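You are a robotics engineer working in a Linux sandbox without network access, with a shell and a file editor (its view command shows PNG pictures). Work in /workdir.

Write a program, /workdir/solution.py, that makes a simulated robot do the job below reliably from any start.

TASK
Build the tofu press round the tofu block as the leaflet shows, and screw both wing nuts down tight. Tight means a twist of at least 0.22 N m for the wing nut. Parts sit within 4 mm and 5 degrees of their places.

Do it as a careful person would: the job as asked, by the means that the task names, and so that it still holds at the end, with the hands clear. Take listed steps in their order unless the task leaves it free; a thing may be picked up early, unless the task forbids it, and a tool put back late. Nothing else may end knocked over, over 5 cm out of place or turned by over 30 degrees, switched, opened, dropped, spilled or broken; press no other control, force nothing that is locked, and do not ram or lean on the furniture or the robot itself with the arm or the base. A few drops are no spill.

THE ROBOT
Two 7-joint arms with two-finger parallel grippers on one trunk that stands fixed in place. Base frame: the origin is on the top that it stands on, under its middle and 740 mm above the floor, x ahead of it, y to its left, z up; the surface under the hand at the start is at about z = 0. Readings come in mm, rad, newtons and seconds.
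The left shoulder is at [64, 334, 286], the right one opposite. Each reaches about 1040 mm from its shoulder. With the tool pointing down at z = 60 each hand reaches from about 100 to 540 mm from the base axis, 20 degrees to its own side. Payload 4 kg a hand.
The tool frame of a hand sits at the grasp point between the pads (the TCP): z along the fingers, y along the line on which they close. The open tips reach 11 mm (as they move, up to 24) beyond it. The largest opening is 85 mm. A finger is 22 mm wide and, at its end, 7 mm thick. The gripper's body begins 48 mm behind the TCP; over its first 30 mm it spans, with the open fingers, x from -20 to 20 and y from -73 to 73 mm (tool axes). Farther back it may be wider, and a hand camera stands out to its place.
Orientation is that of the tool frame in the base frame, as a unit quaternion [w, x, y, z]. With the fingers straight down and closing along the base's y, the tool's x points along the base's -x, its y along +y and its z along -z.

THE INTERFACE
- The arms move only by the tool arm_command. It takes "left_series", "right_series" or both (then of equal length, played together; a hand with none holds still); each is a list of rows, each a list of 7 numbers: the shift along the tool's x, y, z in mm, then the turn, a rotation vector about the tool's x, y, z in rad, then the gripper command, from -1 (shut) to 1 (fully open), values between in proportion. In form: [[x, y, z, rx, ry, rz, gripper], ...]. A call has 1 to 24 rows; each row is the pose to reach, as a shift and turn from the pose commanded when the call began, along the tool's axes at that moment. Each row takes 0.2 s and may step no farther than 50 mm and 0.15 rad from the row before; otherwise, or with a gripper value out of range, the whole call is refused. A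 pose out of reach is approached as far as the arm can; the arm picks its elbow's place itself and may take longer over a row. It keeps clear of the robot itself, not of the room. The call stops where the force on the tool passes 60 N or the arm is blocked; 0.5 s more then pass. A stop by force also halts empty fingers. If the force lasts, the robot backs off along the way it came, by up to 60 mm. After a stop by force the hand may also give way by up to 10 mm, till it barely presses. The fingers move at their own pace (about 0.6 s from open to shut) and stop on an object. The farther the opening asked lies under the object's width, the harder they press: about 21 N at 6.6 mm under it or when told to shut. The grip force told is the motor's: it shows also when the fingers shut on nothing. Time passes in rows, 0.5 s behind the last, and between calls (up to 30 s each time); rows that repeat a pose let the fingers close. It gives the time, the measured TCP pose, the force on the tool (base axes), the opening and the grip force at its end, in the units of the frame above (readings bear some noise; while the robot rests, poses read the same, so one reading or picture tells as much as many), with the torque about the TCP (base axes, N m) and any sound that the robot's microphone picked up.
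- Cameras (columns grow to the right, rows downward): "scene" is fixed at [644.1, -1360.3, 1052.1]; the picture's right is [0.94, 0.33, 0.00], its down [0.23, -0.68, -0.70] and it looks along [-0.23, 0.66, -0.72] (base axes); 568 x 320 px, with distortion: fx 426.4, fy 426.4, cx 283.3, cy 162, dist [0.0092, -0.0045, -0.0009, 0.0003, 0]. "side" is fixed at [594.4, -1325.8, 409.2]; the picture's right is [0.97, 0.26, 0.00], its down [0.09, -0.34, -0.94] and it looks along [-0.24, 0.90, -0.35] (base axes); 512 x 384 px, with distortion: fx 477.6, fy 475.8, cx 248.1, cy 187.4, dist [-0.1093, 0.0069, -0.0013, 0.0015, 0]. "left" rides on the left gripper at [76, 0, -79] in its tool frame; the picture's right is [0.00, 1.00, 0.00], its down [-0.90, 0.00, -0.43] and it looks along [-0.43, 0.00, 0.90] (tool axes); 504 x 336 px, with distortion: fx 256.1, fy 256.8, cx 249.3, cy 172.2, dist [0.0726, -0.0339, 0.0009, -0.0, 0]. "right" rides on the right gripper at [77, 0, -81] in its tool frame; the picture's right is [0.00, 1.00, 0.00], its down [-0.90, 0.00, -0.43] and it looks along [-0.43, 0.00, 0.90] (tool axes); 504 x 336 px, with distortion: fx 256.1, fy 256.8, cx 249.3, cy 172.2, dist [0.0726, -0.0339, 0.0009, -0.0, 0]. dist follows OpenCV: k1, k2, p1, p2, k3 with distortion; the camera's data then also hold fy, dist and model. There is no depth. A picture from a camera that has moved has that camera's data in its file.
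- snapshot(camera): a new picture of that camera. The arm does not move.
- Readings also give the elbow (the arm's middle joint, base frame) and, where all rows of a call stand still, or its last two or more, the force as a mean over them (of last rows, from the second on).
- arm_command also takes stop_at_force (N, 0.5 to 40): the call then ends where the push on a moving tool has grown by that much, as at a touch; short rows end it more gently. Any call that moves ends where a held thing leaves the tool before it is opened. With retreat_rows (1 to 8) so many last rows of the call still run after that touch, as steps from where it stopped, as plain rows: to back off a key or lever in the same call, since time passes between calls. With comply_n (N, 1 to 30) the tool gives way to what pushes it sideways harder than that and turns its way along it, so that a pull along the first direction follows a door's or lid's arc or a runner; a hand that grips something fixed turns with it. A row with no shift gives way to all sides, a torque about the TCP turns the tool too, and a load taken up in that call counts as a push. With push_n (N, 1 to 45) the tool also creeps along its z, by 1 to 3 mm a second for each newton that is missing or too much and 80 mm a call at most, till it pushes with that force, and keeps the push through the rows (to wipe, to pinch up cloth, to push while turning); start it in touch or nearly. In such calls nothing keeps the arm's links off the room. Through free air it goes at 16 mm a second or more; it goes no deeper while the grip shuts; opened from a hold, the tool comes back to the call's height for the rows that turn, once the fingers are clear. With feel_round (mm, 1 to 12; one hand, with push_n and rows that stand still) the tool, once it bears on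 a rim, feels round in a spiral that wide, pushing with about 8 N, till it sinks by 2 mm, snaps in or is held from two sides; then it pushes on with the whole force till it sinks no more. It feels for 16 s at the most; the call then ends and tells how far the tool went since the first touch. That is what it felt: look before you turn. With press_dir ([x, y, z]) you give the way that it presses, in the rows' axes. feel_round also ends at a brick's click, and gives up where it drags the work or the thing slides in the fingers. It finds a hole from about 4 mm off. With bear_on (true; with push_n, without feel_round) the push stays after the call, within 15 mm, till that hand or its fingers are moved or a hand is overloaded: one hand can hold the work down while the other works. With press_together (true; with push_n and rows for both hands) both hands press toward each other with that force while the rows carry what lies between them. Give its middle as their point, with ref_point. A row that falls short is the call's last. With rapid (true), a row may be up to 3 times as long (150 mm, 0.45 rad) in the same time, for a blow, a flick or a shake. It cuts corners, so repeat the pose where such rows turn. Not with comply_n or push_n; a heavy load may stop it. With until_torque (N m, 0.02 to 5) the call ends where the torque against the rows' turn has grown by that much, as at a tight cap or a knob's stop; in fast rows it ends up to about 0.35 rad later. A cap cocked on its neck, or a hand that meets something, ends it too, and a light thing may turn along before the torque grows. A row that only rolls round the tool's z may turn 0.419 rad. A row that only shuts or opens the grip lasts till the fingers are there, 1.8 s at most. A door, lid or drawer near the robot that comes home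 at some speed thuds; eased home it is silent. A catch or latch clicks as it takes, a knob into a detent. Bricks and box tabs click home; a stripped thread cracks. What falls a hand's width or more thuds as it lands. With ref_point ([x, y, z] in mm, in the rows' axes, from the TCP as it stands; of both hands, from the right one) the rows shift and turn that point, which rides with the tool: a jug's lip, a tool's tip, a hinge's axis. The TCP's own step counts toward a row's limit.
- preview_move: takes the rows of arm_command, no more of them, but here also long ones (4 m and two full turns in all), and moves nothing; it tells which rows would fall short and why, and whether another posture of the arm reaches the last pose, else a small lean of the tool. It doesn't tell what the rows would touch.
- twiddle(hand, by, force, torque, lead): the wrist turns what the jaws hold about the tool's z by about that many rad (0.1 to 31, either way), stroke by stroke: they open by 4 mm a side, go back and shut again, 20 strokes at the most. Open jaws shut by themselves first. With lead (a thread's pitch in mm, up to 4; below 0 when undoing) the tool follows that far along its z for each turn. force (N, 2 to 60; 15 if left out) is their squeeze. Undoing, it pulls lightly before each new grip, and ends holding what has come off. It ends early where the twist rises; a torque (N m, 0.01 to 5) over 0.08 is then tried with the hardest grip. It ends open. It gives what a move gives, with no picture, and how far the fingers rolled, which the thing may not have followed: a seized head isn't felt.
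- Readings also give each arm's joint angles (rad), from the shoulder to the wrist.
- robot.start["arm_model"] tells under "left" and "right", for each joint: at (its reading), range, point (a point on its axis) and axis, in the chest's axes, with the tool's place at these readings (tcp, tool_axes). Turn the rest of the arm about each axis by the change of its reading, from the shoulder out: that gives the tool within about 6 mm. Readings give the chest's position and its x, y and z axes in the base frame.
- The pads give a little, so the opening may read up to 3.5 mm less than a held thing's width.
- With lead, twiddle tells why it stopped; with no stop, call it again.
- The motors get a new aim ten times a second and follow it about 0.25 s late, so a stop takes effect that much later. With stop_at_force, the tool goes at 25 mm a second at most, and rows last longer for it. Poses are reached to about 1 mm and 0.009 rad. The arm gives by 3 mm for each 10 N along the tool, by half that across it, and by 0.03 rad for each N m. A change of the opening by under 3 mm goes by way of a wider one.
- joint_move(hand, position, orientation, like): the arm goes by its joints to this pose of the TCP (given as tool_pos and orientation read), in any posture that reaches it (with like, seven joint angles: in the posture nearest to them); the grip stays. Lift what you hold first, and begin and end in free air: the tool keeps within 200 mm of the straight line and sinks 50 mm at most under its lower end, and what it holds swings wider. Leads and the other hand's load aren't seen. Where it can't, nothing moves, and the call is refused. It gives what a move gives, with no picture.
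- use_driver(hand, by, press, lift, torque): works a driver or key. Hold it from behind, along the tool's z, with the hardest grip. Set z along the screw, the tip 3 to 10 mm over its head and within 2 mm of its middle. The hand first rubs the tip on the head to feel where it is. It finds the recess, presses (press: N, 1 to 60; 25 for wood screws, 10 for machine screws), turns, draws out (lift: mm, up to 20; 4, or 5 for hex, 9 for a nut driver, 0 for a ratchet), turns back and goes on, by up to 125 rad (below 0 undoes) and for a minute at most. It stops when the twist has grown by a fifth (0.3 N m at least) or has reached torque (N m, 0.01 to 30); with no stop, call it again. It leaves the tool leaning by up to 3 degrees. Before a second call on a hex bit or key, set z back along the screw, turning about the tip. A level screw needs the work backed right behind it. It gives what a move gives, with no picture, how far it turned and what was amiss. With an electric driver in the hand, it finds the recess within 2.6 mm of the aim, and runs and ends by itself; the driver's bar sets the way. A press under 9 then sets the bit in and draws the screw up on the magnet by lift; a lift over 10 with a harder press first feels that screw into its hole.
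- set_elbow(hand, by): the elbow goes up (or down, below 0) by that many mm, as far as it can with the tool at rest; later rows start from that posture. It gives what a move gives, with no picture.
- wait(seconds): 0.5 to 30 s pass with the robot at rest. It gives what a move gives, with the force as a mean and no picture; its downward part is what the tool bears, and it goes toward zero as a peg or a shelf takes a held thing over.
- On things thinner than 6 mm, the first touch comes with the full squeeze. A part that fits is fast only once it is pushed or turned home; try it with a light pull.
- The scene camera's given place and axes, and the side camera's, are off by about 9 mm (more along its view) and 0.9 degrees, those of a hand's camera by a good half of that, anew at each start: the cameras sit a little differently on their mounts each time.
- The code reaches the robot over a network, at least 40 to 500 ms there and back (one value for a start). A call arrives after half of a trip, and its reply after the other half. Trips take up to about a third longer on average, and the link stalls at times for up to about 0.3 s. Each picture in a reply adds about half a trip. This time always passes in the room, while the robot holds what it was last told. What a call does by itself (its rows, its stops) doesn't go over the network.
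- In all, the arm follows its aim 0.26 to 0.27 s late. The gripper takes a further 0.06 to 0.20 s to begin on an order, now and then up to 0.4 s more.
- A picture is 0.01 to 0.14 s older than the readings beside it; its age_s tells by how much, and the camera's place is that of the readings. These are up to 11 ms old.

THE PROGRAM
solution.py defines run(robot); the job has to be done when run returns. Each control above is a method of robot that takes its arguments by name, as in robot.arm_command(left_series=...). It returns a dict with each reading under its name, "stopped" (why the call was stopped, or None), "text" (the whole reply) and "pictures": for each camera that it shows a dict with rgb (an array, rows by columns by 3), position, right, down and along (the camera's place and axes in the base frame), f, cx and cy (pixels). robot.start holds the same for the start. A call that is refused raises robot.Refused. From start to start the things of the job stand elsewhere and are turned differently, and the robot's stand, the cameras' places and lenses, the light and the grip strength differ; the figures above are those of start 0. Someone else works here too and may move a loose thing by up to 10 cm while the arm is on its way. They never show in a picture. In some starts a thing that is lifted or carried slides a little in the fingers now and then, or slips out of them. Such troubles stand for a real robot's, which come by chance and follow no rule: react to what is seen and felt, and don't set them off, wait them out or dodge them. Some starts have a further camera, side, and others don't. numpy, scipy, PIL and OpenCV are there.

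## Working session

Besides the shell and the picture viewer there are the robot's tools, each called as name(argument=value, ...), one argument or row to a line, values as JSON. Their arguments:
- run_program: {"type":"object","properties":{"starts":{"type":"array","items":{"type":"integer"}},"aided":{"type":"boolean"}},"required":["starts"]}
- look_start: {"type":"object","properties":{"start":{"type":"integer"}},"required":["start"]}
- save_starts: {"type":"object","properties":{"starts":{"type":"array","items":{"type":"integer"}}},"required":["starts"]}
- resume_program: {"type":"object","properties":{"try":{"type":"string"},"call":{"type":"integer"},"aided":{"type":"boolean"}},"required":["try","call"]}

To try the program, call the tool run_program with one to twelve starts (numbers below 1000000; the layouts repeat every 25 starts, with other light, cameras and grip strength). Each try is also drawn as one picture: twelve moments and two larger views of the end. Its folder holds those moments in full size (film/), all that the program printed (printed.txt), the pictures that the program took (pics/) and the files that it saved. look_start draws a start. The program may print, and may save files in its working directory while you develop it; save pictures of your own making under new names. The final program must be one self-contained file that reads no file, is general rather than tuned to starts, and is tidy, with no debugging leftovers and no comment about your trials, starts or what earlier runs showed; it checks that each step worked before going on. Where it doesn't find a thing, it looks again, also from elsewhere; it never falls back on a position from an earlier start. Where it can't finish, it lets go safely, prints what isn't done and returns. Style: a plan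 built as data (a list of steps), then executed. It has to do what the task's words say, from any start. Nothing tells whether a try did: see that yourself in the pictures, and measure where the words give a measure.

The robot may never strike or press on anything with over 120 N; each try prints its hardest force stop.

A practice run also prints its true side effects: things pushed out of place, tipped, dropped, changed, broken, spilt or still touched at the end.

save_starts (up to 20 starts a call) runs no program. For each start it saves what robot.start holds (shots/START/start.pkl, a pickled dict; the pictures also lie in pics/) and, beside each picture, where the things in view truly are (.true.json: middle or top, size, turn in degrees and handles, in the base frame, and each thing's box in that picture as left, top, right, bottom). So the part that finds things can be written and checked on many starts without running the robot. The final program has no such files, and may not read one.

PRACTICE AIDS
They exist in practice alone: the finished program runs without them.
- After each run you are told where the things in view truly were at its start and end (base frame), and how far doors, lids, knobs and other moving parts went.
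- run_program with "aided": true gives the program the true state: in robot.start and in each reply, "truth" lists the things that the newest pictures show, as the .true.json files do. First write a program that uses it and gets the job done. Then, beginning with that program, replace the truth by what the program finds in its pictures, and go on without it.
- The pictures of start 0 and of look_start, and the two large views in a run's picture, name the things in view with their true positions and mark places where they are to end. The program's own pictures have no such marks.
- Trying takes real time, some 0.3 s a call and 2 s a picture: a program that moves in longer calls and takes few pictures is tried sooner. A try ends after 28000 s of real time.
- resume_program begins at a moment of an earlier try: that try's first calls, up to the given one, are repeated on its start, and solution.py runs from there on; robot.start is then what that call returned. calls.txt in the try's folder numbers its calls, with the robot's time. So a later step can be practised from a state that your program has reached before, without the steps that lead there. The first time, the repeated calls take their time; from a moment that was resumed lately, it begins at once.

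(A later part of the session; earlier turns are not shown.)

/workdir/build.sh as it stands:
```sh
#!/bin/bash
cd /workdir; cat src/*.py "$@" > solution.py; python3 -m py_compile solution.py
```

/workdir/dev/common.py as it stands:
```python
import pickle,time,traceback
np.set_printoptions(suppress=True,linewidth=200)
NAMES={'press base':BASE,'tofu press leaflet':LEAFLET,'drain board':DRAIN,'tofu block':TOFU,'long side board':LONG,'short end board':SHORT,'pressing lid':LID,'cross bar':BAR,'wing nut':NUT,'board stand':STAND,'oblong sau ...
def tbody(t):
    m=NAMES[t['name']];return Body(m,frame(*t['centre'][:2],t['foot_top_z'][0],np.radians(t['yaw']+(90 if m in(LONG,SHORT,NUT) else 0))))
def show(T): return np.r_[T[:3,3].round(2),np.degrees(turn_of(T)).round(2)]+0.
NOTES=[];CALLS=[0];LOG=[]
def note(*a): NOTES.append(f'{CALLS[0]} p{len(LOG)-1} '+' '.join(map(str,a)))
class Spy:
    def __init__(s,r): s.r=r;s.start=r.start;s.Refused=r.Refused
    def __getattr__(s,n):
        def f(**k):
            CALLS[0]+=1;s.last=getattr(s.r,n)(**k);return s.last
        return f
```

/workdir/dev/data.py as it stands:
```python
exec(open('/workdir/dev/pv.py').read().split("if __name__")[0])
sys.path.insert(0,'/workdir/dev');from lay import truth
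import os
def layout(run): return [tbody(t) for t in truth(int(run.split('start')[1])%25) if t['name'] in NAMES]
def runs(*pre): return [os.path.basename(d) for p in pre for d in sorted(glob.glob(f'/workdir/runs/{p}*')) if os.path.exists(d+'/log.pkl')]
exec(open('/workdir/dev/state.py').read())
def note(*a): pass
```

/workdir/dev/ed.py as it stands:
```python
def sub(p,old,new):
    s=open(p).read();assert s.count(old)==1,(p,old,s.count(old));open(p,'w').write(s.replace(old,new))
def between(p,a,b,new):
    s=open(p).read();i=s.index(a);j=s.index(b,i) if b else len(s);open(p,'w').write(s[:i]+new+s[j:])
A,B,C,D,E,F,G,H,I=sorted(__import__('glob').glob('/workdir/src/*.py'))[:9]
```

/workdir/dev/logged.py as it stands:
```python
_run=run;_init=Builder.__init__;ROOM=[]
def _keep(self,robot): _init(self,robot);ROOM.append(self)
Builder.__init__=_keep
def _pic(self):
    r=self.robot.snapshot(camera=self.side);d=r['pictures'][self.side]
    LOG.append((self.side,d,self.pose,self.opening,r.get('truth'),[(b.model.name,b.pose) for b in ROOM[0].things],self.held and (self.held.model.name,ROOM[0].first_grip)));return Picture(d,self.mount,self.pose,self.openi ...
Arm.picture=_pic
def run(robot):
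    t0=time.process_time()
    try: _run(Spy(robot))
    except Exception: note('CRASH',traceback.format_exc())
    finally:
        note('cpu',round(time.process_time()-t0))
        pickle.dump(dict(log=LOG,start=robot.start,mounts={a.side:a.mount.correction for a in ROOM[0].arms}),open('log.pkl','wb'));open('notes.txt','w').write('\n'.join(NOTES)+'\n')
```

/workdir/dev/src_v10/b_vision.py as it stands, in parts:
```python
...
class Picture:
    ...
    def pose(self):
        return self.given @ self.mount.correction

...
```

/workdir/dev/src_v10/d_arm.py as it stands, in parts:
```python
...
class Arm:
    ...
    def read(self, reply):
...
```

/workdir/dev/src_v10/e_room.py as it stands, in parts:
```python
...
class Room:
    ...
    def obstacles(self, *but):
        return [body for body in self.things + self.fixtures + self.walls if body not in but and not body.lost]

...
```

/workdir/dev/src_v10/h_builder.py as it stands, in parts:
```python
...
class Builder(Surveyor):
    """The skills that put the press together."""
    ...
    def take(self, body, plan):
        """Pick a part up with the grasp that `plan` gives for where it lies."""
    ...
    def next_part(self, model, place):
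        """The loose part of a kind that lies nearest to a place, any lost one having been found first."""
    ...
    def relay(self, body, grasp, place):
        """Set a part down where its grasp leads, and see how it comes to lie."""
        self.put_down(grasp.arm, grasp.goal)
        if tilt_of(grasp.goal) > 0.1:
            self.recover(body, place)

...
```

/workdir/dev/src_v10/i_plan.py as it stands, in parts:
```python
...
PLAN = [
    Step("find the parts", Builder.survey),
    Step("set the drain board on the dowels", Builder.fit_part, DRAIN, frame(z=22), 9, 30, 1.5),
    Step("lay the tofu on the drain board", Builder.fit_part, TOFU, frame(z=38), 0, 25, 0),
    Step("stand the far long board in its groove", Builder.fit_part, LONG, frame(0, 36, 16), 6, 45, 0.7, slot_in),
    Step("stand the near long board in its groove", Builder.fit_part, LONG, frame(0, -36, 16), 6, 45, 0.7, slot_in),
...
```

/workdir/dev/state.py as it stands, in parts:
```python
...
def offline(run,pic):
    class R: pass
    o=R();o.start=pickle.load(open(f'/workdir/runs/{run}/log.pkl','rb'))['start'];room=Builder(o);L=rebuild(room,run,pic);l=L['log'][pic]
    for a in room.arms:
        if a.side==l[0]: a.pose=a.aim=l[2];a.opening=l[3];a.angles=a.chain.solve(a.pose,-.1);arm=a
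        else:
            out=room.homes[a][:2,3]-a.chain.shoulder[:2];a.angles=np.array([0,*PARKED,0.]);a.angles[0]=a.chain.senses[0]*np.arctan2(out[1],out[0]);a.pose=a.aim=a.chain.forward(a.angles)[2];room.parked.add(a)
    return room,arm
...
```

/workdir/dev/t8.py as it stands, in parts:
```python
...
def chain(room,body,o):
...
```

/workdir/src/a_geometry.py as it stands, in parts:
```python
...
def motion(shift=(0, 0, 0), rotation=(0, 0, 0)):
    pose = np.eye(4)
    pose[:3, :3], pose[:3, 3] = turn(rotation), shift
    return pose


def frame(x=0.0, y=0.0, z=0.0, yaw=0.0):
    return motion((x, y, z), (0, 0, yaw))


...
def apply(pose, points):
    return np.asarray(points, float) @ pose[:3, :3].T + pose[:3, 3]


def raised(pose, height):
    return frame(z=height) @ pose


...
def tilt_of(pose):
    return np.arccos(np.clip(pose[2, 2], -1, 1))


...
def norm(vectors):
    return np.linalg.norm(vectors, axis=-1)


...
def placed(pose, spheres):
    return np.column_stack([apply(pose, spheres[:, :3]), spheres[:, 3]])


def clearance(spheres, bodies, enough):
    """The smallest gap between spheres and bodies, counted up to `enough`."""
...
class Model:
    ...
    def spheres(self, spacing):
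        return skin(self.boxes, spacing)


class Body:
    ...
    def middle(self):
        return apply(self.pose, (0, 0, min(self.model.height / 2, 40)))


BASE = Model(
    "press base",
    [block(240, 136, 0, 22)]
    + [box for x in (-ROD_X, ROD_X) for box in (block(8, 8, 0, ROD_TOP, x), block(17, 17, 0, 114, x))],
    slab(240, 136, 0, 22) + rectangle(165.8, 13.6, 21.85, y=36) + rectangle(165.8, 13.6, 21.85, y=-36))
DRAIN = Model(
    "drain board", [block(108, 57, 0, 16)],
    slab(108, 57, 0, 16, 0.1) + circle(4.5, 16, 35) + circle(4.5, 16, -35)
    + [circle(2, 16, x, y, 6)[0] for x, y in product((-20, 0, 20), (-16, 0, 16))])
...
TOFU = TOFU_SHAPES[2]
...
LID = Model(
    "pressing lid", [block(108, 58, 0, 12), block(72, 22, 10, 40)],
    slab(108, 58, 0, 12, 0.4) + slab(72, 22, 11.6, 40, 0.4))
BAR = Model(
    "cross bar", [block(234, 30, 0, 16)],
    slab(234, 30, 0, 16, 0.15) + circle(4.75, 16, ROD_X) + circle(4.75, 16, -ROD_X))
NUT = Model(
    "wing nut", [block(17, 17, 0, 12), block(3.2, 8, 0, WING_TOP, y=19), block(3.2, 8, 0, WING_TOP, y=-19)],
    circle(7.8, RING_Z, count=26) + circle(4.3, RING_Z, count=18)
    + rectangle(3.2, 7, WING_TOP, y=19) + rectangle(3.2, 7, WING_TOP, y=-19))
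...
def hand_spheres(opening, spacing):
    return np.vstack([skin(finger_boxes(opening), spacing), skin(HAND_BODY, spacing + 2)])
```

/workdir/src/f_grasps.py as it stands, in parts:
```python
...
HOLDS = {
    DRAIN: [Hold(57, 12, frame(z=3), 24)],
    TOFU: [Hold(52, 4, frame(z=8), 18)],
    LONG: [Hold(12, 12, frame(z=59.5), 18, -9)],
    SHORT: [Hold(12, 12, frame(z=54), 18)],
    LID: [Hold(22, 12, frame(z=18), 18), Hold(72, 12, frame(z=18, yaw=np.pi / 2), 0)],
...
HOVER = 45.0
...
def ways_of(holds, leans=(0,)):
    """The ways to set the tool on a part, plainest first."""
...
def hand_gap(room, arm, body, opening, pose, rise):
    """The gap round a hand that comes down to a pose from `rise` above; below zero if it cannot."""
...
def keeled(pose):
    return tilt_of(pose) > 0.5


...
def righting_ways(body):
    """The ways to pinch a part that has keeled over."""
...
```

```bash
cd /workdir && head -20 dev/pv.py; cat > dev/t10.py <<'E'
# offline righting plans for every resting pose of every part, at random free places
exec(open('/workdir/dev/t8.py').read().split('def one(')[0])
CASES=[(TOFU,(np.pi/2,0,0)),(TOFU,(0,np.pi/2,0)),(DRAIN,(np.pi/2,0,0)),(BAR,(np.pi/2,0,0)),(LID,(2.142,0,0)),(LID,(np.pi,0,0)),(LID,(0,2.142,0))]
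def one(run):
    out=[];rng=np.random.default_rng(int(run[-3:]))
    for m,rot in CASES:
        room,arm=offline(run,18);body=[b for b in room.things if b.model is m][0];r=motion(rotation=rot);r=raised(r,-apply(r,m.spheres(16.)[:,:3])[:,2].min())
        p0=body.pose[:2,3]
        for _ in range(500):
            u=rng.random();p=frame(*p0*u+(1-u)*room.base.pose[:2,3]+rng.normal(0,50,2),0,rng.uniform(0,7))@r
            if clearance(placed(p,m.spheres(6.)),room.obstacles(body),8)>=8: break
        body.pose=p;out.append(chain(room,body,run[-3:]))
    return '\n'.join(out)
from multiprocessing import Pool
for o in Pool(2).imap(one,runs('038')[int(sys.argv[1]):int(sys.argv[2])]): print(o,flush=True)
E
./build.sh dev/common.py dev/logged.py; OMP_NUM_THREADS=1 timeout 570 python3 dev/t10.py 0 6
```

```text
# usage: pv.py run i j k ...   (i+ : draw the model as known at the next picture; i- : no overlay)
exec(open('/workdir/dev/vis.py').read())
BYNAME={m.name:m for m in NAMES.values()}
def load(run):
    d=sorted(glob.glob(f'/workdir/runs/{run}*'))[0] if '_' not in run else f'/workdir/runs/{run}'
    L=pickle.load(open(d+'/log.pkl','rb'));M={}
    for k,v in L['mounts'].items(): M[k]=Mount();M[k].correction=v;M[k].known=not np.allclose(v,np.eye(4))
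    return L,[Picture(l[1],M[l[0]],l[2],l[3]) for l in L['log']]
if __name__=='__main__':
    L,P=load(sys.argv[1]);ims=[];n=len(sys.argv)-2;k=2 if n==1 else 1.4 if n<=4 else 1;c=min(n,2) if n<=4 else 3
    for a in sys.argv[2:]:
        i=int(a.strip('+-t'))
        B=[] if '-' in a else [tbody(t) for t in L['log'][i][4] if t['name'] in NAMES] if 't' in a else [Body(BYNAME[n],p) for n,p in L['log'][min(i+('+' in a),len(P)-1)][5] if n in BYNAME]
        im=draw(P[i],B,k);cv2.putText(im,a,(5,20),0,.6,(0,255,255));ims.append(im)
    while len(ims)%c: ims.append(ims[0]*0)
    cv2.imwrite('/workdir/pics/z.png',np.vstack([np.hstack(ims[i:i+c]) for i in range(0,len(ims),c)]))
```

```bash
cd /workdir && pkill -f t10.py; sed -i 's/body.pose=p;out.append(chain(room,body,run\[-3:\]))/body.pose=p;print(chain(room,body,run[-3:]),flush=True)/' dev/t10.py; cat dev/vis.py | head -8; OMP_NUM_THREADS=1 timeout 300 python3 -X faulthandler dev/t10.py 0 2
```

```text
import sys,pickle,time;sys.path.insert(0,'/workdir')
import glob
for f in sorted(glob.glob('/workdir/src/*.py')): exec(compile(open(f).read(),f,'exec'))
NAMES={'press base':BASE,'tofu press leaflet':LEAFLET,'drain board':DRAIN,'tofu block':TOFU,'long side board':LONG,'short end board':SHORT,'pressing lid':LID,'cross bar':BAR,'wing nut':NUT,'board stand':STAND,'oblong saucer':SAUCER}
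def tbody(t):
    m=NAMES[t['name']];return Body(m,frame(*t['centre'][:2],t['foot_top_z'][0],np.radians(t['yaw']+(90 if m in(LONG,SHORT,NUT) else 0))))
def draw(p,bodies,k=2,others=()):
    im=cv2.resize(p.rgb[:,:,::-1].astype(np.uint8),None,fx=k,fy=k,interpolation=cv2.INTER_CUBIC)
711 tofu  tilt 90 z 26: r w36 37>53 rest90 c5.0; l w52 53>37 rest0 c6.8; r w52 7>7 rest0 c0.8; 11s
802 tofu  tilt 90 z 26: l w36 37>53 rest90 c5.0; l w52 53>37 rest0 c4.9; r w52 7>7 rest0 c0.7; 11s
711 tofu  tilt 90 z 51: r w52 53>37 rest0 c5.1; r w52 7>7 rest0 c0.7; 2s
802 tofu  tilt 90 z 51: r w52 53>37 rest0 c5.7; r w52 7>7 rest0 c0.6; 3s
```

```bash
cd /workdir && pkill -f t10.py; cat > /tmp/a.py <<'E'
import faulthandler;faulthandler.dump_traceback_later(25,exit=True)
s=open('/workdir/dev/t10.py').read().split('from multiprocessing')[0];exec(s)
CASES=CASES[2:];one('038_start802')
E
OMP_NUM_THREADS=1 python3 /tmp/a.py
```

```text
Timeout (0:00:25)!
Thread 0x00007f99bb306780 (most recent call first):
  File "/workdir/src/a_geometry.py", line 123 in clearance
  File "/workdir/src/f_grasps.py", line 61 in hand_gap
  File "/workdir/src/f_grasps.py", line 67 in strain
  File "/workdir/src/f_grasps.py", line 78 in best_grasp
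  File "/workdir/src/f_grasps.py", line 136 in leading_to
  File "/workdir/src/f_grasps.py", line 144 in choices
  File "/workdir/src/f_grasps.py", line 163 in <genexpr>
  File "/workdir/src/f_grasps.py", line 163 in relay_grasp
  File "<string>", line 9 in chain
  File "<string>", line 12 in one
  File "/tmp/a.py", line 3 in <module>
```

```bash
cd /workdir && cat > /tmp/a.py <<'E'
s=open('/workdir/dev/t10.py').read().split('from multiprocessing')[0];exec(s)
room,arm=offline('038_start802',18)
for m in (DRAIN,BAR,TOFU):
  body=[b for b in room.things if b.model is m][0]
  room.things=[b for b in room.things if b.model in(BASE,BAR,TOFU,DRAIN)]
  for b in room.things: b.pose=frame(3000,0,0)
  for w in ways_of(HOLDS[m]):
    t=np.pi-tilt_of(w.tool)
    if t>.5 and w.cost<2.7:
        print(m.name,round(t,2),round(w.cost,1),[round(hand_gap(room,room.arms[0],body,w.hold.width+10,frame(400,-334,0,y)@w.tool,45),1) for y in range(0,6)],placed(w.tool,hand_spheres(w.hold.width+10,6.))[:,2].min().round(1))
E
OMP_NUM_THREADS=1 python3 /tmp/a.py
```

```text
drain board 0.52 2.1 [7.0, 7.0, 7.0, -1, -1, 7.0] 5.1
drain board 0.52 2.1 [-1, -1, 7.0, -1, 7.0, 7.0] 5.1
drain board 0.52 2.1 [-1, 7.0, 7.0, 7.0, 7.0, 7.0] 5.1
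drain board 0.52 2.1 [-1, 7.0, 7.0, -1, -1, 7.0] 5.1
drain board 0.65 2.6 [7.0, 7.0, 7.0, -1, -1, 7.0] 5.0
drain board 0.65 2.6 [-1, -1, 7.0, -1, 7.0, 7.0] 5.0
drain board 0.65 2.6 [-1, 7.0, 7.0, 7.0, 7.0, 7.0] 5.0
drain board 0.65 2.6 [-1, 7.0, -1, -1, -1, 7.0] 5.0
cross bar 0.52 2.1 [7.0, 7.0, 7.0, -1, -1, 7.0] 3.4
cross bar 0.52 2.1 [-1, -1, 7.0, -1, 7.0, 7.0] 3.4
cross bar 0.52 2.1 [-1, 7.0, 7.0, 7.0, 7.0, 7.0] 3.4
cross bar 0.52 2.1 [-1, 7.0, 7.0, -1, -1, 7.0] 3.4
cross bar 0.65 2.6 [7.0, 7.0, 7.0, -1, -1, 7.0] 3.3
cross bar 0.65 2.6 [-1, -1, 7.0, -1, 7.0, 7.0] 3.3
cross bar 0.65 2.6 [-1, 7.0, 7.0, 7.0, 7.0, 7.0] 3.3
cross bar 0.65 2.6 [-1, 7.0, -1, -1, -1, 7.0] 3.3
tofu block 0.52 2.1 [7.0, 7.0, 7.0, -1, -1, 7.0] 9.9
tofu block 0.52 2.1 [-1, -1, 7.0, -1, 7.0, 7.0] 9.9
tofu block 0.52 2.1 [-1, 7.0, 7.0, 7.0, 7.0, 7.0] 9.9
tofu block 0.52 2.1 [-1, 7.0, 7.0, -1, -1, 7.0] 9.9
tofu block 0.65 2.6 [7.0, 7.0, 7.0, -1, -1, 7.0] 9.7
tofu block 0.65 2.6 [-1, -1, 7.0, -1, 7.0, 7.0] 9.7
tofu block 0.65 2.6 [-1, 7.0, 7.0, 7.0, 7.0, 7.0] 9.7
tofu block 0.65 2.6 [-1, 7.0, -1, -1, -1, 7.0] 9.7
```

```bash
cd /workdir && cat > /tmp/a.py <<'E'
import faulthandler;faulthandler.dump_traceback_later(60,exit=True)
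s=open('/workdir/dev/t10.py').read().split('from multiprocessing')[0];exec(s)
_b=best_grasp
def best_grasp(room,body,ways,goals,rise,enough=None):
    t=time.time();g=_b(room,body,ways,goals,rise,enough)
    if time.time()-t>.3: print(body.pose[:3,3].round(),round(tilt_of(body.pose),2),len(ways),len(goals),enough,g and round(g.cost,1),round(time.time()-t,1),flush=True)
    return g
CASES=CASES[2:];one('038_start802')
E
OMP_NUM_THREADS=1 python3 /tmp/a.py 2>&1 | head -40
```

```text
[  69. -140.    0.] 0.0 198 2 3.5 None 1.0
[  69. -140.    0.] 0.0 198 2 3.5 None 0.6
[  69. -140.    0.] 0.0 198 2 3.5 None 1.0
[  69. -140.    0.] 0.0 198 2 3.5 None 1.2
[  69. -140.    0.] 0.0 198 2 3.5 None 0.7
[  69. -140.    0.] 0.0 198 2 3.5 None 0.4
[  69. -140.    0.] 0.0 198 2 3.5 None 1.0
[350. 220.   0.] 0.0 198 2 3.5 None 2.7
[350. 220.   0.] 0.0 198 2 3.5 None 3.0
[350. 220.   0.] 0.0 198 2 3.5 None 2.3
[350. 220.   0.] 0.0 198 2 3.5 None 1.9
[350. 220.   0.] 0.0 198 2 3.5 None 1.8
[350. 220.   0.] 0.0 198 2 3.5 None 2.1
[350. 220.   0.] 0.0 198 2 3.5 None 2.1
[350. 220.   0.] 0.0 198 2 3.5 None 1.9
[ 549. -380.    0.] 0.0 198 2 3.5 None 0.5
[ 549. -380.    0.] 0.0 198 2 3.5 None 1.0
[ 549. -380.    0.] 0.0 198 2 3.5 None 0.9
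[ 549. -380.    0.] 0.0 198 2 3.5 None 1.4
[ 549. -380.    0.] 0.0 198 2 3.5 None 0.5
[ 549. -380.    0.] 0.0 198 2 3.5 None 1.0
[ 549. -380.    0.] 0.0 198 2 3.5 None 1.1
[ 549. -380.    0.] 0.0 198 2 3.5 None 1.2
[230. 220.   0.] 0.0 198 2 3.5 None 2.1
[230. 220.   0.] 0.0 198 2 3.5 None 2.0
[230. 220.   0.] 0.0 198 2 3.5 None 1.7
[230. 220.   0.] 0.0 198 2 3.5 None 2.2
[230. 220.   0.] 0.0 198 2 3.5 None 2.4
[230. 220.   0.] 0.0 198 2 3.5 None 2.2
[230. 220.   0.] 0.0 198 2 3.5 None 1.4
[230. 220.   0.] 0.0 198 2 3.5 None 1.3
[110. 140.   0.] 0.0 198 2 3.5 None 1.0
[110. 140.   0.] 0.0 198 2 3.5 None 0.9
[110. 140.   0.] 0.0 198 2 3.5 None 0.4
[110. 140.   0.] 0.0 198 2 3.5 None 1.1
[110. 140.   0.] 0.0 198 2 3.5 None 1.0
[110. 140.   0.] 0.0 198 2 3.5 None 0.9
[110. 140.   0.] 0.0 198 2 3.5 None 0.4
[110. 140.   0.] 0.0 198 2 3.5 None 1.1
[430. 260.   0.] 0.0 198 2 3.5 None 1.4
```

```bash
cd /workdir && pkill -f t10.py; python3 - <<'E'
exec(open('dev/ed.py').read())
sub('dev/t10.py',"room,arm=offline(run,18);","room,arm=offline(run,1+int([l for l in open(f'/workdir/runs/{run}/notes.txt') if 'set the drain' in l][0].split()[1][1:]));")
E
OMP_NUM_THREADS=1 timeout 560 python3 dev/t10.py 0 6; pkill -f t10.py
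```

```text
802 tofu  tilt 90 z 26: r w36 37>53 rest90 c5.3; l w52 53>37 rest0 c6.8; r w52 7>7 rest0 c0.7; 10s
711 tofu  tilt 90 z 26: r w36 30>60 rest90 c11.4; l w52 53>37 rest0 c6.8; l w52 7>7 rest0 c2.7; 11s
802 tofu  tilt 90 z 51: r w52 0>0 rest90 c0.2; r w52 53>37 rest0 c4.8; r w52 7>7 rest0 c0.7; 8s
711 tofu  tilt 90 z 51: r w36 0>0 rest90 c0.1; r w52 53>37 rest0 c4.9; r w52 7>7 rest0 c0.7; 7s
711 drain tilt 90 z 28: r w16 37>53 rest90 c4.9; l w57 53>37 rest0 c6.8; r w57 7>7 rest0 c2.1; 10s
802 drain tilt 90 z 28: l w16 37>53 rest90 c4.9; l w57 53>37 rest0 c4.9; r w57 7>7 rest0 c2.0; 11s
711 cross tilt 90 z 15: r w16 37>53 rest90 c4.9; l w30 53>37 rest0 c6.9; r w30 0>0 rest0 c0.2; 6s
802 cross tilt 90 z 15: r w16 37>53 rest90 c4.8 NOROUTE; r w30 53>37 rest0 c4.8; l w30 0>0 rest0 c0.2; 8s
711 press tilt 123 z 20: r w72 40>60 rest23 c4.8; r w22 0>0 rest0 c0.2; 3s
802 press tilt 123 z 20: r w12 36>60 rest32 c10.3; l w22 30>30 rest0 c2.2; 14s
711 press tilt 180 z 20: r w58 0>34 rest146 c0.1; r w12 56>59 rest32 c12.2; r w22 7>7 rest0 c0.8; 46s
802 press tilt 180 z 20: r w58 0>34 rest146 c0.0; l w12 56>58 rest32 c11.6; r w22 0>0 rest0 c0.1; 49s
711 press tilt 123 z 41: l w58 27>44 rest146 c5.0 NOROUTE; r w12 59>61 rest32 c15.4; r w22 0>0 rest0 c0.2; 45s

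809 tofu  tilt 90 z 26: r w36 30>60 rest90 c16.5; r w52 53>37 rest0 c7.3; r w52 0>0 rest0 c2.4; 9s
802 press tilt 123 z 41: l w58 27>44 rest146 c3.1; l w12 56>58 rest32 c11.6 NOROUTE; r w22 0>0 rest0 c0.3; 44s

809 tofu  tilt 90 z 51: r w52 0>0 rest90 c0.1; r w52 53>37 rest0 c6.9; r w52 0>0 rest0 c2.4; 8s
810 tofu  tilt 90 z 26: r w36 37>53 rest90 c4.8; r w52 53>37 rest0 c5.1; l w52 7>7 rest0 c0.7; 9s
809 drain tilt 90 z 28: l w16 37>53 rest90 c10.2; r w57 53>37 rest0 c5.1; r w57 7>7 rest0 c2.0; 13s
810 tofu  tilt 90 z 51: r w52 0>0 rest90 c0.3; r w52 53>37 rest0 c4.8 NOROUTE; l w52 7>7 rest0 c0.6; 10s
809 cross tilt 90 z 15: l w16 37>53 rest90 c4.9; l w30 53>37 rest0 c4.8; l w30 0>0 rest0 c0.2; 9s
810 drain tilt 90 z 28: l w16 37>53 rest90 c4.8; r w57 53>37 rest0 c8.4 NOROUTE; l w57 7>7 rest0 c2.0; 11s
810 cross tilt 90 z 15: r w16 30>60 rest90 c5.7; r w30 53>37 rest0 c4.9; r w30 0>0 rest0 c0.2; 8s
810 press tilt 123 z 20: r w72 40>60 rest23 c4.8; r w22 0>0 rest0 c0.2; 3s
809 press tilt 123 z 20: r w12 33>58 rest32 c9.0; r w22 0>0 rest0 c0.3; 19s
810 press tilt 180 z 20: r w58 0>34 rest146 c0.1; l w12 56>59 rest32 c12.1; r w22 15>15 rest0 c1.2; 49s
809 press tilt 180 z 20: r w58 0>34 rest146 c0.1; r w12 56>58 rest32 c11.6; r w22 0>0 rest0 c0.3; 59s
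810 press tilt 123 z 41: l w58 35>40 rest146 c1.9; r w12 56>58 rest32 c11.6; l w72 15>15 rest0 c4.2; 59s
809 press tilt 123 z 41: l w58 35>40 rest146 c1.9; l w12 59>61 rest32 c14.9; l w22 0>0 rest0 c0.1; 49s


811 tofu  tilt 90 z 26: r w36 30>60 rest90 c8.6; l w52 53>37 rest0 c6.8; l w52 7>7 rest0 c2.7; 8s
812 tofu  tilt 90 z 26: r w36 37>53 rest90 c4.8; r w52 53>37 rest0 c4.9; r w52 7>7 rest0 c0.8; 9s
812 tofu  tilt 90 z 51: r w52 53>37 rest0 c7.3; r w52 7>7 rest0 c0.7; 4s
811 tofu  tilt 90 z 51: r w36 15>15 rest90 c1.1; r w52 53>37 rest0 c7.2; l w52 7>7 rest0 c2.7; 9s
812 drain tilt 90 z 28: r w16 37>53 rest90 c5.3; r w57 53>37 rest0 c5.0; r w57 7>7 rest0 c2.0; 18s
811 drain tilt 90 z 28: r w16 30>60 rest90 c5.4; l w57 53>37 rest0 c6.8; r w57 7>7 rest0 c2.1; 15s
811 cross tilt 90 z 15: r w16 37>53 rest90 c4.9; l w30 53>37 rest0 c6.8; r w30 0>0 rest0 c0.2; 9s
812 cross tilt 90 z 15: r w16 37>53 rest90 c5.3; r w30 53>37 rest0 c4.8; r w30 0>0 rest0 c0.2; 12s
811 press tilt 123 z 20: r w12 33>58 rest32 c9.0; r w22 0>0 rest0 c0.3; 17s
812 press tilt 123 z 20: r w12 33>58 rest32 c9.0; r w22 15>15 rest0 c1.3; 21s
812 press tilt 180 z 20: r w58 0>34 rest146 c0.1; r w12 56>59 rest32 c12.2; r w22 30>30 rest0 c2.5; 72s
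811 press tilt 180 z 20: r w58 0>34 rest146 c0.0; r w12 56>58 rest32 c11.6; r w22 0>0 rest0 c0.2; 81s
811 press tilt 123 z 41: r w58 42>37 rest146 c1.8; r w12 56>58 rest32 c11.6; r w22 0>0 rest0 c0.3; 65s

812 press tilt 123 z 41: r w58 42>37 rest146 c1.7; r w12 56>58 rest32 c11.6; r w22 30>30 rest0 c2.2; 82s
```

```bash
cd /workdir && cat > dev/inject2.py <<'E'
# practice only: lay some parts over on the table with the righting moves run backwards, then let the program right them
_fit=Builder.fit_part;TODO={};Q=np.pi/2
def lay(self,body,rots):
    for rot in rots:
        def plan():
            spots=[]
            for s in sorted(self.spots,key=lambda s:norm(s-body.pose[:3,3])):
                if len(spots)<12 and all(norm(s-o)>85 for o in spots) and clearance(np.array([(*s,norm(body.model.bounds[:2]))]),self.obstacles(body),15)>=15: spots.append(s)
            R=[motion(rotation=w*np.array(rot)) for w in(1,-1)];R=[raised(r,-apply(r,body.model.spheres(16.)[:,:3])[:,2].min()) for r in R]
            return best_grasp(self,body,righting_ways(body) if keeled(body.pose) else ways_of(HOLDS[body.model]),[frame(*s,k*np.pi/4+.3)@r for s,k,r in product(spots,range(8),R)],HOVER)
        if not plan(): note('NOTE cannot lay',rot);return
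        self.relay(body,self.take(body,plan),body.pose);note('NOTE laid',body.model.name,body.pose[2,:3].round(2))
def _f(self,step):
    if not TODO:
        k=int(self.robot.start['pictures']['right']['rgb'].sum())%4;side=[(0,Q,0),(Q,0,0)]
        TODO.update([{TOFU:side,LID:[(1.7,0,0)]},{TOFU:side,BAR:side},{DRAIN:side,LID:[(1.7,0,0),(np.pi,0,0)]},{BAR:side,LID:[(1.7,0,0)]}][k]);TODO[0]=0;note('NOTE case',k)
    if step.model in TODO: lay(self,self.next_part(step.model,self.base.pose@step.seat),TODO.pop(step.model))
    return _fit(self,step)
PLAN[:]=[s._replace(skill=_f) if s.skill is _fit else s for s in PLAN if s.model is not NUT]
_rec=Builder.recover
def _re(self,body,seat):
    r=_rec(self,body,seat);T=[t for l in LOG[-3:] for t in l[4] or [] if t['name']==body.model.name]
    if T: t=min(T,key=lambda t:norm(body.middle()-t['centre']));note('NOTE truth off',round(norm(body.middle()-t['centre']),1),'tilt',t['tilt'],'z',t['foot_top_z'])
    return r
Builder.recover=_re
E
./build.sh dev/common.py dev/logged.py dev/inject2.py
```

```text
(no output)
```

run_program(
  starts=[908,350,351,354,356,357,363,366],
  aided=true,
)

```text
start 908: the program ran to its end; ended at 1280 s after 451 calls; force stops 0; side effects: none; picture: runs/041_start908/film.png
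truly, at the start (base frame, mm): drain board middle [112.0, 78.0, 8.0], turned -74.0 degrees; tofu block middle [394.0, -510.0, 18.0], turned -50.0 degrees; long side board middle [560.0, -271.0, 43.0], turned 55.0 degrees; long side board middle [588.0, -231.0, 43.0], turned 55.0 degrees; short end board middle [505.0, -349.0, 40.0], turned 55.0 degrees; short end board middle [533.0, -310.0, 40.0], turned 55.0 degrees; pressing lid middle [268.0, -361.0, 20.0], turned -59.0 degrees; cross bar middle [200.0, -25.0, 8.0], turned 44.0 degrees; wing nut middle [176.0, -143.0, 11.0], turned 9.0 degrees; wing nut middle [288.0, -243.0, 11.0], turned -89.0 degrees; tofu press leaflet middle [527.0, 92.0, 133.0], turned -37.0 degrees; press base middle [368.0, -127.0, 71.0], turned -45.0 degrees; oblong saucer middle [619.0, -463.0, 5.0], turned 45.0 degrees; board stand middle [547.0, -290.0, 8.0], turned -35.0 degrees
truly, at the end (base frame, mm): drain board middle [367.0, -127.0, 30.0], turned -45.0 degrees; tofu block middle [368.0, -126.0, 56.0], turned -45.0 degrees; long side board middle [342.0, -152.0, 53.0], turned 45.0 degrees; long side board middle [393.0, -101.0, 53.0], turned 45.0 degrees; short end board middle [324.0, -84.0, 56.0], turned 135.0 degrees; short end board middle [411.0, -169.0, 56.0], turned 135.0 degrees; pressing lid middle [368.0, -126.0, 94.0], turned -45.0 degrees; cross bar middle [368.0, -127.0, 122.0], turned -45.0 degrees; wing nut middle [176.0, -143.0, 11.0], turned 9.0 degrees; wing nut middle [288.0, -243.0, 11.0], turned -89.0 degrees
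set the drain board on the dowels: the drain board slipped out of the fingers
lay the tofu on the drain board: the tofu block slipped out of the fingers
lay the lid on the tofu: the right arm refused a move: it found no way there; nothing moved
lay the lid on the tofu: the pressing lid slipped out of the fingers
The press is built and both wing nuts are tight.

start 350: the program ran to its end; ended at 1675 s after 627 calls; force stops 0; side effects: none; picture: runs/041_start350/film.png
truly, at the start (base frame, mm): drain board middle [204.0, -39.0, 8.0], turned 50.0 degrees; tofu block middle [688.0, -701.0, 18.0], turned -149.0 degrees; long side board middle [517.0, -470.0, 43.0], turned 34.0 degrees; long side board middle [557.0, -443.0, 43.0], turned 34.0 degrees; short end board middle [438.0, -524.0, 40.0], turned 34.0 degrees; short end board middle [478.0, -497.0, 40.0], turned 34.0 degrees; pressing lid middle [234.0, -399.0, 20.0], turned -134.0 degrees; cross bar middle [239.0, -148.0, 8.0], turned 49.0 degrees; wing nut middle [247.0, -495.0, 11.0], turned -133.0 degrees; wing nut middle [132.0, -150.0, 11.0], turned -13.0 degrees; tofu press leaflet middle [465.0, 0.0, 133.0], turned -45.0 degrees; board stand middle [498.0, -483.0, 8.0], turned -56.0 degrees; oblong saucer middle [619.0, -604.0, 5.0], turned 45.0 degrees; press base middle [368.0, -269.0, 71.0], turned -45.0 degrees
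truly, at the end (base frame, mm): drain board middle [367.0, -269.0, 30.0], turned -45.0 degrees; tofu block middle [368.0, -268.0, 56.0], turned -45.0 degrees; long side board middle [342.0, -294.0, 53.0], turned 45.0 degrees; long side board middle [393.0, -243.0, 53.0], turned 45.0 degrees; short end board middle [324.0, -225.0, 56.0], turned 135.0 degrees; short end board middle [411.0, -311.0, 56.0], turned -45.0 degrees; pressing lid middle [367.0, -267.0, 94.0], turned -45.0 degrees; cross bar middle [368.0, -268.0, 122.0], turned -45.0 degrees; wing nut middle [247.0, -495.0, 11.0], turned -133.0 degrees; wing nut middle [132.0, -150.0, 11.0], turned -13.0 degrees
slide the cross bar over the rods: the right arm refused a move: it found no way there; nothing moved
The press is built and both wing nuts are tight.

start 351: the program ran to its end; ended at 1012 s after 423 calls; force stops 0; side effects: none; picture: runs/041_start351/film.png
truly, at the start (base frame, mm): drain board middle [276.0, 12.0, 8.0], turned -154.0 degrees; tofu block middle [631.0, -668.0, 18.0], turned 43.0 degrees; long side board middle [582.0, -382.0, 43.0], turned 48.0 degrees; long side board middle [614.0, -346.0, 43.0], turned 48.0 degrees; short end board middle [517.0, -452.0, 40.0], turned 48.0 degrees; short end board middle [550.0, -417.0, 40.0], turned 48.0 degrees; pressing lid middle [232.0, -302.0, 20.0], turned 48.0 degrees; cross bar middle [274.0, -129.0, 8.0], turned 50.0 degrees; wing nut middle [285.0, -406.0, 11.0], turned -89.0 degrees; wing nut middle [174.0, -262.0, 11.0], turned -119.0 degrees; tofu press leaflet middle [656.0, -128.0, 133.0], turned -50.0 degrees; press base middle [403.0, -233.0, 71.0], turned -45.0 degrees; board stand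 middle [566.0, -399.0, 8.0], turned -42.0 degrees; oblong saucer middle [528.0, -675.0, 5.0], turned 80.0 degrees
truly, at the end (base frame, mm): drain board middle [404.0, -233.0, 30.0], turned 135.0 degrees; tofu block middle [404.0, -234.0, 56.0], turned 135.0 degrees; long side board middle [378.0, -259.0, 53.0], turned 45.0 degrees; long side board middle [428.0, -208.0, 53.0], turned 45.0 degrees; short end board middle [360.0, -191.0, 56.0], turned 135.0 degrees; short end board middle [446.0, -277.0, 56.0], turned -45.0 degrees; pressing lid middle [403.0, -233.0, 94.0], turned 135.0 degrees; cross bar middle [403.0, -234.0, 122.0], turned 135.0 degrees; wing nut middle [285.0, -406.0, 11.0], turned -89.0 degrees; wing nut middle [174.0, -262.0, 11.0], turned -119.0 degrees
set the drain board on the dowels: the drain board slipped out of the fingers
lay the tofu on the drain board: the tofu block slipped out of the fingers
slide the cross bar over the rods: the cross bar slipped out of the fingers
The press is built and both wing nuts are tight.

start 354: the program ran to its end; ended at 2331 s after 764 calls; force stops 0; side effects: none; picture: runs/041_start354/film.png
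truly, at the start (base frame, mm): drain board middle [399.0, 252.0, 8.0], turned 120.0 degrees; tofu block middle [544.0, -383.0, 18.0], turned 67.0 degrees; long side board middle [342.0, -337.0, 43.0], turned -1.0 degrees; long side board middle [390.0, -338.0, 43.0], turned -1.0 degrees; short end board middle [246.0, -335.0, 40.0], turned -1.0 degrees; short end board middle [294.0, -336.0, 40.0], turned -1.0 degrees; pressing lid middle [248.0, -124.0, 20.0], turned -89.0 degrees; cross bar middle [296.0, 114.0, 8.0], turned 2.0 degrees; wing nut middle [120.0, 9.0, 11.0], turned -170.0 degrees; wing nut middle [171.0, -293.0, 11.0], turned 131.0 degrees; tofu press leaflet middle [584.0, -25.0, 133.0], turned -91.0 degrees; board stand middle [318.0, -336.0, 8.0], turned -91.0 degrees; press base middle [370.0, -100.0, 71.0], turned -90.0 degrees; oblong saucer middle [310.0, -515.0, 5.0], turned 0.0 degrees
truly, at the end (base frame, mm): tofu block middle [370.0, -100.0, 56.0], turned -90.0 degrees; long side board middle [334.0, -100.0, 53.0], turned 0.0 degrees; long side board middle [406.0, -100.0, 53.0], turned 0.0 degrees; short end board middle [370.0, -39.0, 56.0], turned 90.0 degrees; short end board middle [370.0, -161.0, 56.0], turned 90.0 degrees; pressing lid middle [371.0, -100.0, 94.0], turned -90.0 degrees; cross bar middle [370.0, -99.0, 122.0], turned 90.0 degrees; wing nut middle [120.0, 9.0, 11.0], turned -170.0 degrees; wing nut middle [171.0, -293.0, 11.0], turned 131.0 degrees
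lay the tofu on the drain board: the tofu block gets no nearer to its place
The press is built and both wing nuts are tight.

start 356: the program ran to its end; ended at 1143 s after 475 calls; force stops 0; side effects: none; picture: runs/041_start356/film.png
truly, at the start (base frame, mm): drain board middle [425.0, 310.0, 8.0], turned -147.0 degrees; tofu block middle [427.0, -437.0, 22.0], turned 19.0 degrees; long side board middle [335.0, -244.0, 43.0], turned -4.0 degrees; long side board middle [383.0, -248.0, 43.0], turned -4.0 degrees; short end board middle [239.0, -238.0, 40.0], turned -4.0 degrees; short end board middle [287.0, -241.0, 40.0], turned -4.0 degrees; pressing lid middle [233.0, -65.0, 20.0], turned 89.0 degrees; cross bar middle [348.0, 192.0, 8.0], turned -7.0 degrees; wing nut middle [107.0, 11.0, 11.0], turned -21.0 degrees; wing nut middle [78.0, 65.0, 11.0], turned -164.0 degrees; tofu press leaflet middle [633.0, -106.0, 133.0], turned -93.0 degrees; press base middle [370.0, 0.0, 71.0], turned -90.0 degrees; board stand middle [311.0, -243.0, 8.0], turned -94.0 degrees; oblong saucer middle [427.0, -437.0, 5.0], turned 22.0 degrees
truly, at the end (base frame, mm): drain board middle [370.0, 1.0, 30.0], turned 90.0 degrees; tofu block middle [370.0, 0.0, 56.0], turned -90.0 degrees; long side board middle [334.0, 0.0, 53.0], turned 0.0 degrees; long side board middle [406.0, 1.0, 53.0], turned 0.0 degrees; short end board middle [371.0, 61.0, 56.0], turned -90.0 degrees; short end board middle [370.0, -60.0, 56.0], turned -90.0 degrees; pressing lid middle [370.0, 1.0, 94.0], turned 90.0 degrees; cross bar middle [370.0, 1.0, 122.0], turned -90.0 degrees; wing nut middle [107.0, 11.0, 11.0], turned -21.0 degrees; wing nut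 middle [78.0, 65.0, 11.0], turned -164.0 degrees
lay the tofu on the drain board: the left arm has no free way
slide the cross bar over the rods: the left arm has no free way
The press is built and both wing nuts are tight.

start 357: the program ran to its end; ended at 1478 s after 545 calls; force stops 0; side effects: none; picture: runs/041_start357/film.png
truly, at the start (base frame, mm): drain board middle [126.0, -66.0, 8.0], turned -173.0 degrees; tofu block middle [706.0, -523.0, 22.0], turned 44.0 degrees; long side board middle [608.0, -382.0, 43.0], turned 45.0 degrees; long side board middle [642.0, -348.0, 43.0], turned 45.0 degrees; short end board middle [540.0, -450.0, 40.0], turned 45.0 degrees; short end board middle [574.0, -416.0, 40.0], turned 45.0 degrees; pressing lid middle [383.0, -572.0, 20.0], turned 119.0 degrees; cross bar middle [253.0, -130.0, 8.0], turned 45.0 degrees; wing nut middle [242.0, 7.0, 11.0], turned 122.0 degrees; wing nut middle [293.0, -387.0, 11.0], turned 92.0 degrees; press base middle [438.0, -198.0, 71.0], turned -45.0 degrees; tofu press leaflet middle [624.0, -45.0, 133.0], turned -52.0 degrees; board stand middle [591.0, -399.0, 8.0], turned -45.0 degrees; oblong saucer middle [706.0, -523.0, 5.0], turned 47.0 degrees
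truly, at the end (base frame, mm): drain board middle [438.0, -198.0, 30.0], turned 135.0 degrees; tofu block middle [438.0, -198.0, 56.0], turned -45.0 degrees; long side board middle [412.0, -223.0, 53.0], turned 45.0 degrees; long side board middle [463.0, -172.0, 53.0], turned 45.0 degrees; short end board middle [395.0, -154.0, 56.0], turned 135.0 degrees; short end board middle [481.0, -241.0, 56.0], turned 135.0 degrees; pressing lid middle [545.0, -803.0, 20.0], turned -28.0 degrees; cross bar middle [253.0, -130.0, 8.0], turned 45.0 degrees; wing nut middle [242.0, 7.0, 11.0], turned 122.0 degrees; wing nut middle [293.0, -387.0, 11.0], turned 92.0 degrees
lay the tofu on the drain board: the tofu block slipped out of the fingers
lay the lid on the tofu: the fingers did not get down beside the pressing lid
lay the lid on the tofu: the fingers did not get down beside the pressing lid
lay the lid on the tofu: the pressing lid is not where it was
lay the lid on the tofu: the fingers did not get down beside the pressing lid
lay the lid on the tofu: the fingers did not get down beside the pressing lid
lay the lid on the tofu: the pressing lid is not where it was
lay the lid on the tofu: the fingers did not get down beside the pressing lid
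lay the lid on the tofu: the fingers did not get down beside the pressing lid
lay the lid on the tofu: the fingers did not get down beside the pressing lid
lay the lid on the tofu: the fingers did not get down beside the pressing lid
Not done: lay the lid on the tofu; slide the cross bar over the rods; take the hands away

start 363: the program ran to its end; ended at 1830 s after 709 calls; force stops 0; side effects: none; picture: runs/041_start363/film.png
truly, at the start (base frame, mm): drain board middle [390.0, 306.0, 8.0], turned -19.0 degrees; tofu block middle [394.0, -435.0, 22.0], turned -9.0 degrees; long side board middle [302.0, -254.0, 43.0], turned 0.0 degrees; long side board middle [350.0, -254.0, 43.0], turned 0.0 degrees; short end board middle [206.0, -254.0, 40.0], turned 0.0 degrees; short end board middle [254.0, -254.0, 40.0], turned 0.0 degrees; pressing lid middle [141.0, 50.0, 20.0], turned 159.0 degrees; cross bar middle [340.0, 180.0, 8.0], turned 2.0 degrees; wing nut middle [281.0, 280.0, 11.0], turned 129.0 degrees; wing nut middle [240.0, 83.0, 11.0], turned 113.0 degrees; tofu press leaflet middle [586.0, -67.0, 133.0], turned -94.0 degrees; press base middle [370.0, 0.0, 71.0], turned -90.0 degrees; board stand middle [278.0, -254.0, 8.0], turned -90.0 degrees; oblong saucer middle [394.0, -435.0, 5.0], turned -6.0 degrees
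truly, at the end (base frame, mm): drain board middle [370.0, 0.0, 30.0], turned -90.0 degrees; tofu block middle [370.0, 1.0, 56.0], turned -90.0 degrees; long side board middle [334.0, -1.0, 53.0], turned 0.0 degrees; long side board middle [406.0, -1.0, 53.0], turned 0.0 degrees; short end board middle [371.0, 61.0, 56.0], turned 90.0 degrees; short end board middle [369.0, -61.0, 56.0], turned -90.0 degrees; pressing lid middle [370.0, -1.0, 94.0], turned 90.0 degrees; cross bar middle [634.0, 377.0, 15.0], turned 17.0 degrees; wing nut middle [281.0, 280.0, 11.0], turned 129.0 degrees; wing nut middle [240.0, 83.0, 11.0], turned 113.0 degrees
lay the tofu on the drain board: the left arm has no free way
slide the cross bar over the rods: the right arm refused a move: it found no way there; nothing moved
slide the cross bar over the rods: the right arm refused a move: it found no way there; nothing moved
slide the cross bar over the rods: the right arm refused a move: it found no way there; nothing moved
slide the cross bar over the rods: the right arm refused a move: it found no way there; nothing moved
slide the cross bar over the rods: the right arm refused a move: it found no way there; nothing moved
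slide the cross bar over the rods: the right arm refused a move: it found no way there; nothing moved
slide the cross bar over the rods: the right arm refused a move: it found no way there; nothing moved
slide the cross bar over the rods: the right arm refused a move: it found no way there; nothing moved
slide the cross bar over the rods: the right arm refused a move: it found no way there; nothing moved
slide the cross bar over the rods: the right arm has no free way
Not done: slide the cross bar over the rods; take the hands away

start 366: the program ran to its end; ended at 1637 s after 550 calls; force stops 0; side effects: none; picture: runs/041_start366/film.png
truly, at the start (base frame, mm): drain board middle [200.0, 125.0, 8.0], turned 149.0 degrees; tofu block middle [626.0, -504.0, 22.0], turned 46.0 degrees; long side board middle [526.0, -330.0, 43.0], turned 47.0 degrees; long side board middle [559.0, -295.0, 43.0], turned 47.0 degrees; short end board middle [461.0, -400.0, 40.0], turned 47.0 degrees; short end board middle [493.0, -365.0, 40.0], turned 47.0 degrees; pressing lid middle [258.0, -485.0, 20.0], turned 19.0 degrees; cross bar middle [208.0, -26.0, 8.0], turned 40.0 degrees; wing nut middle [181.0, -243.0, 11.0], turned 161.0 degrees; wing nut middle [187.0, -348.0, 11.0], turned -163.0 degrees; tofu press leaflet middle [567.0, -78.0, 133.0], turned -40.0 degrees; press base middle [332.0, -163.0, 71.0], turned -45.0 degrees; oblong saucer middle [626.0, -504.0, 5.0], turned 49.0 degrees; board stand middle [510.0, -348.0, 8.0], turned -43.0 degrees
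truly, at the end (base frame, mm): drain board middle [333.0, -163.0, 30.0], turned 135.0 degrees; tofu block middle [333.0, -162.0, 56.0], turned -45.0 degrees; long side board middle [306.0, -188.0, 53.0], turned 45.0 degrees; long side board middle [358.0, -137.0, 53.0], turned 45.0 degrees; short end board middle [288.0, -119.0, 56.0], turned 135.0 degrees; short end board middle [375.0, -205.0, 56.0], turned -45.0 degrees; pressing lid middle [332.0, -162.0, 94.0], turned -45.0 degrees; cross bar middle [332.0, -162.0, 122.0], turned 135.0 degrees; wing nut middle [181.0, -243.0, 11.0], turned 161.0 degrees; wing nut middle [187.0, -348.0, 11.0], turned -163.0 degrees
slide the cross bar over the rods: the cross bar is nowhere to be seen
The press is built and both wing nuts are tight.
```

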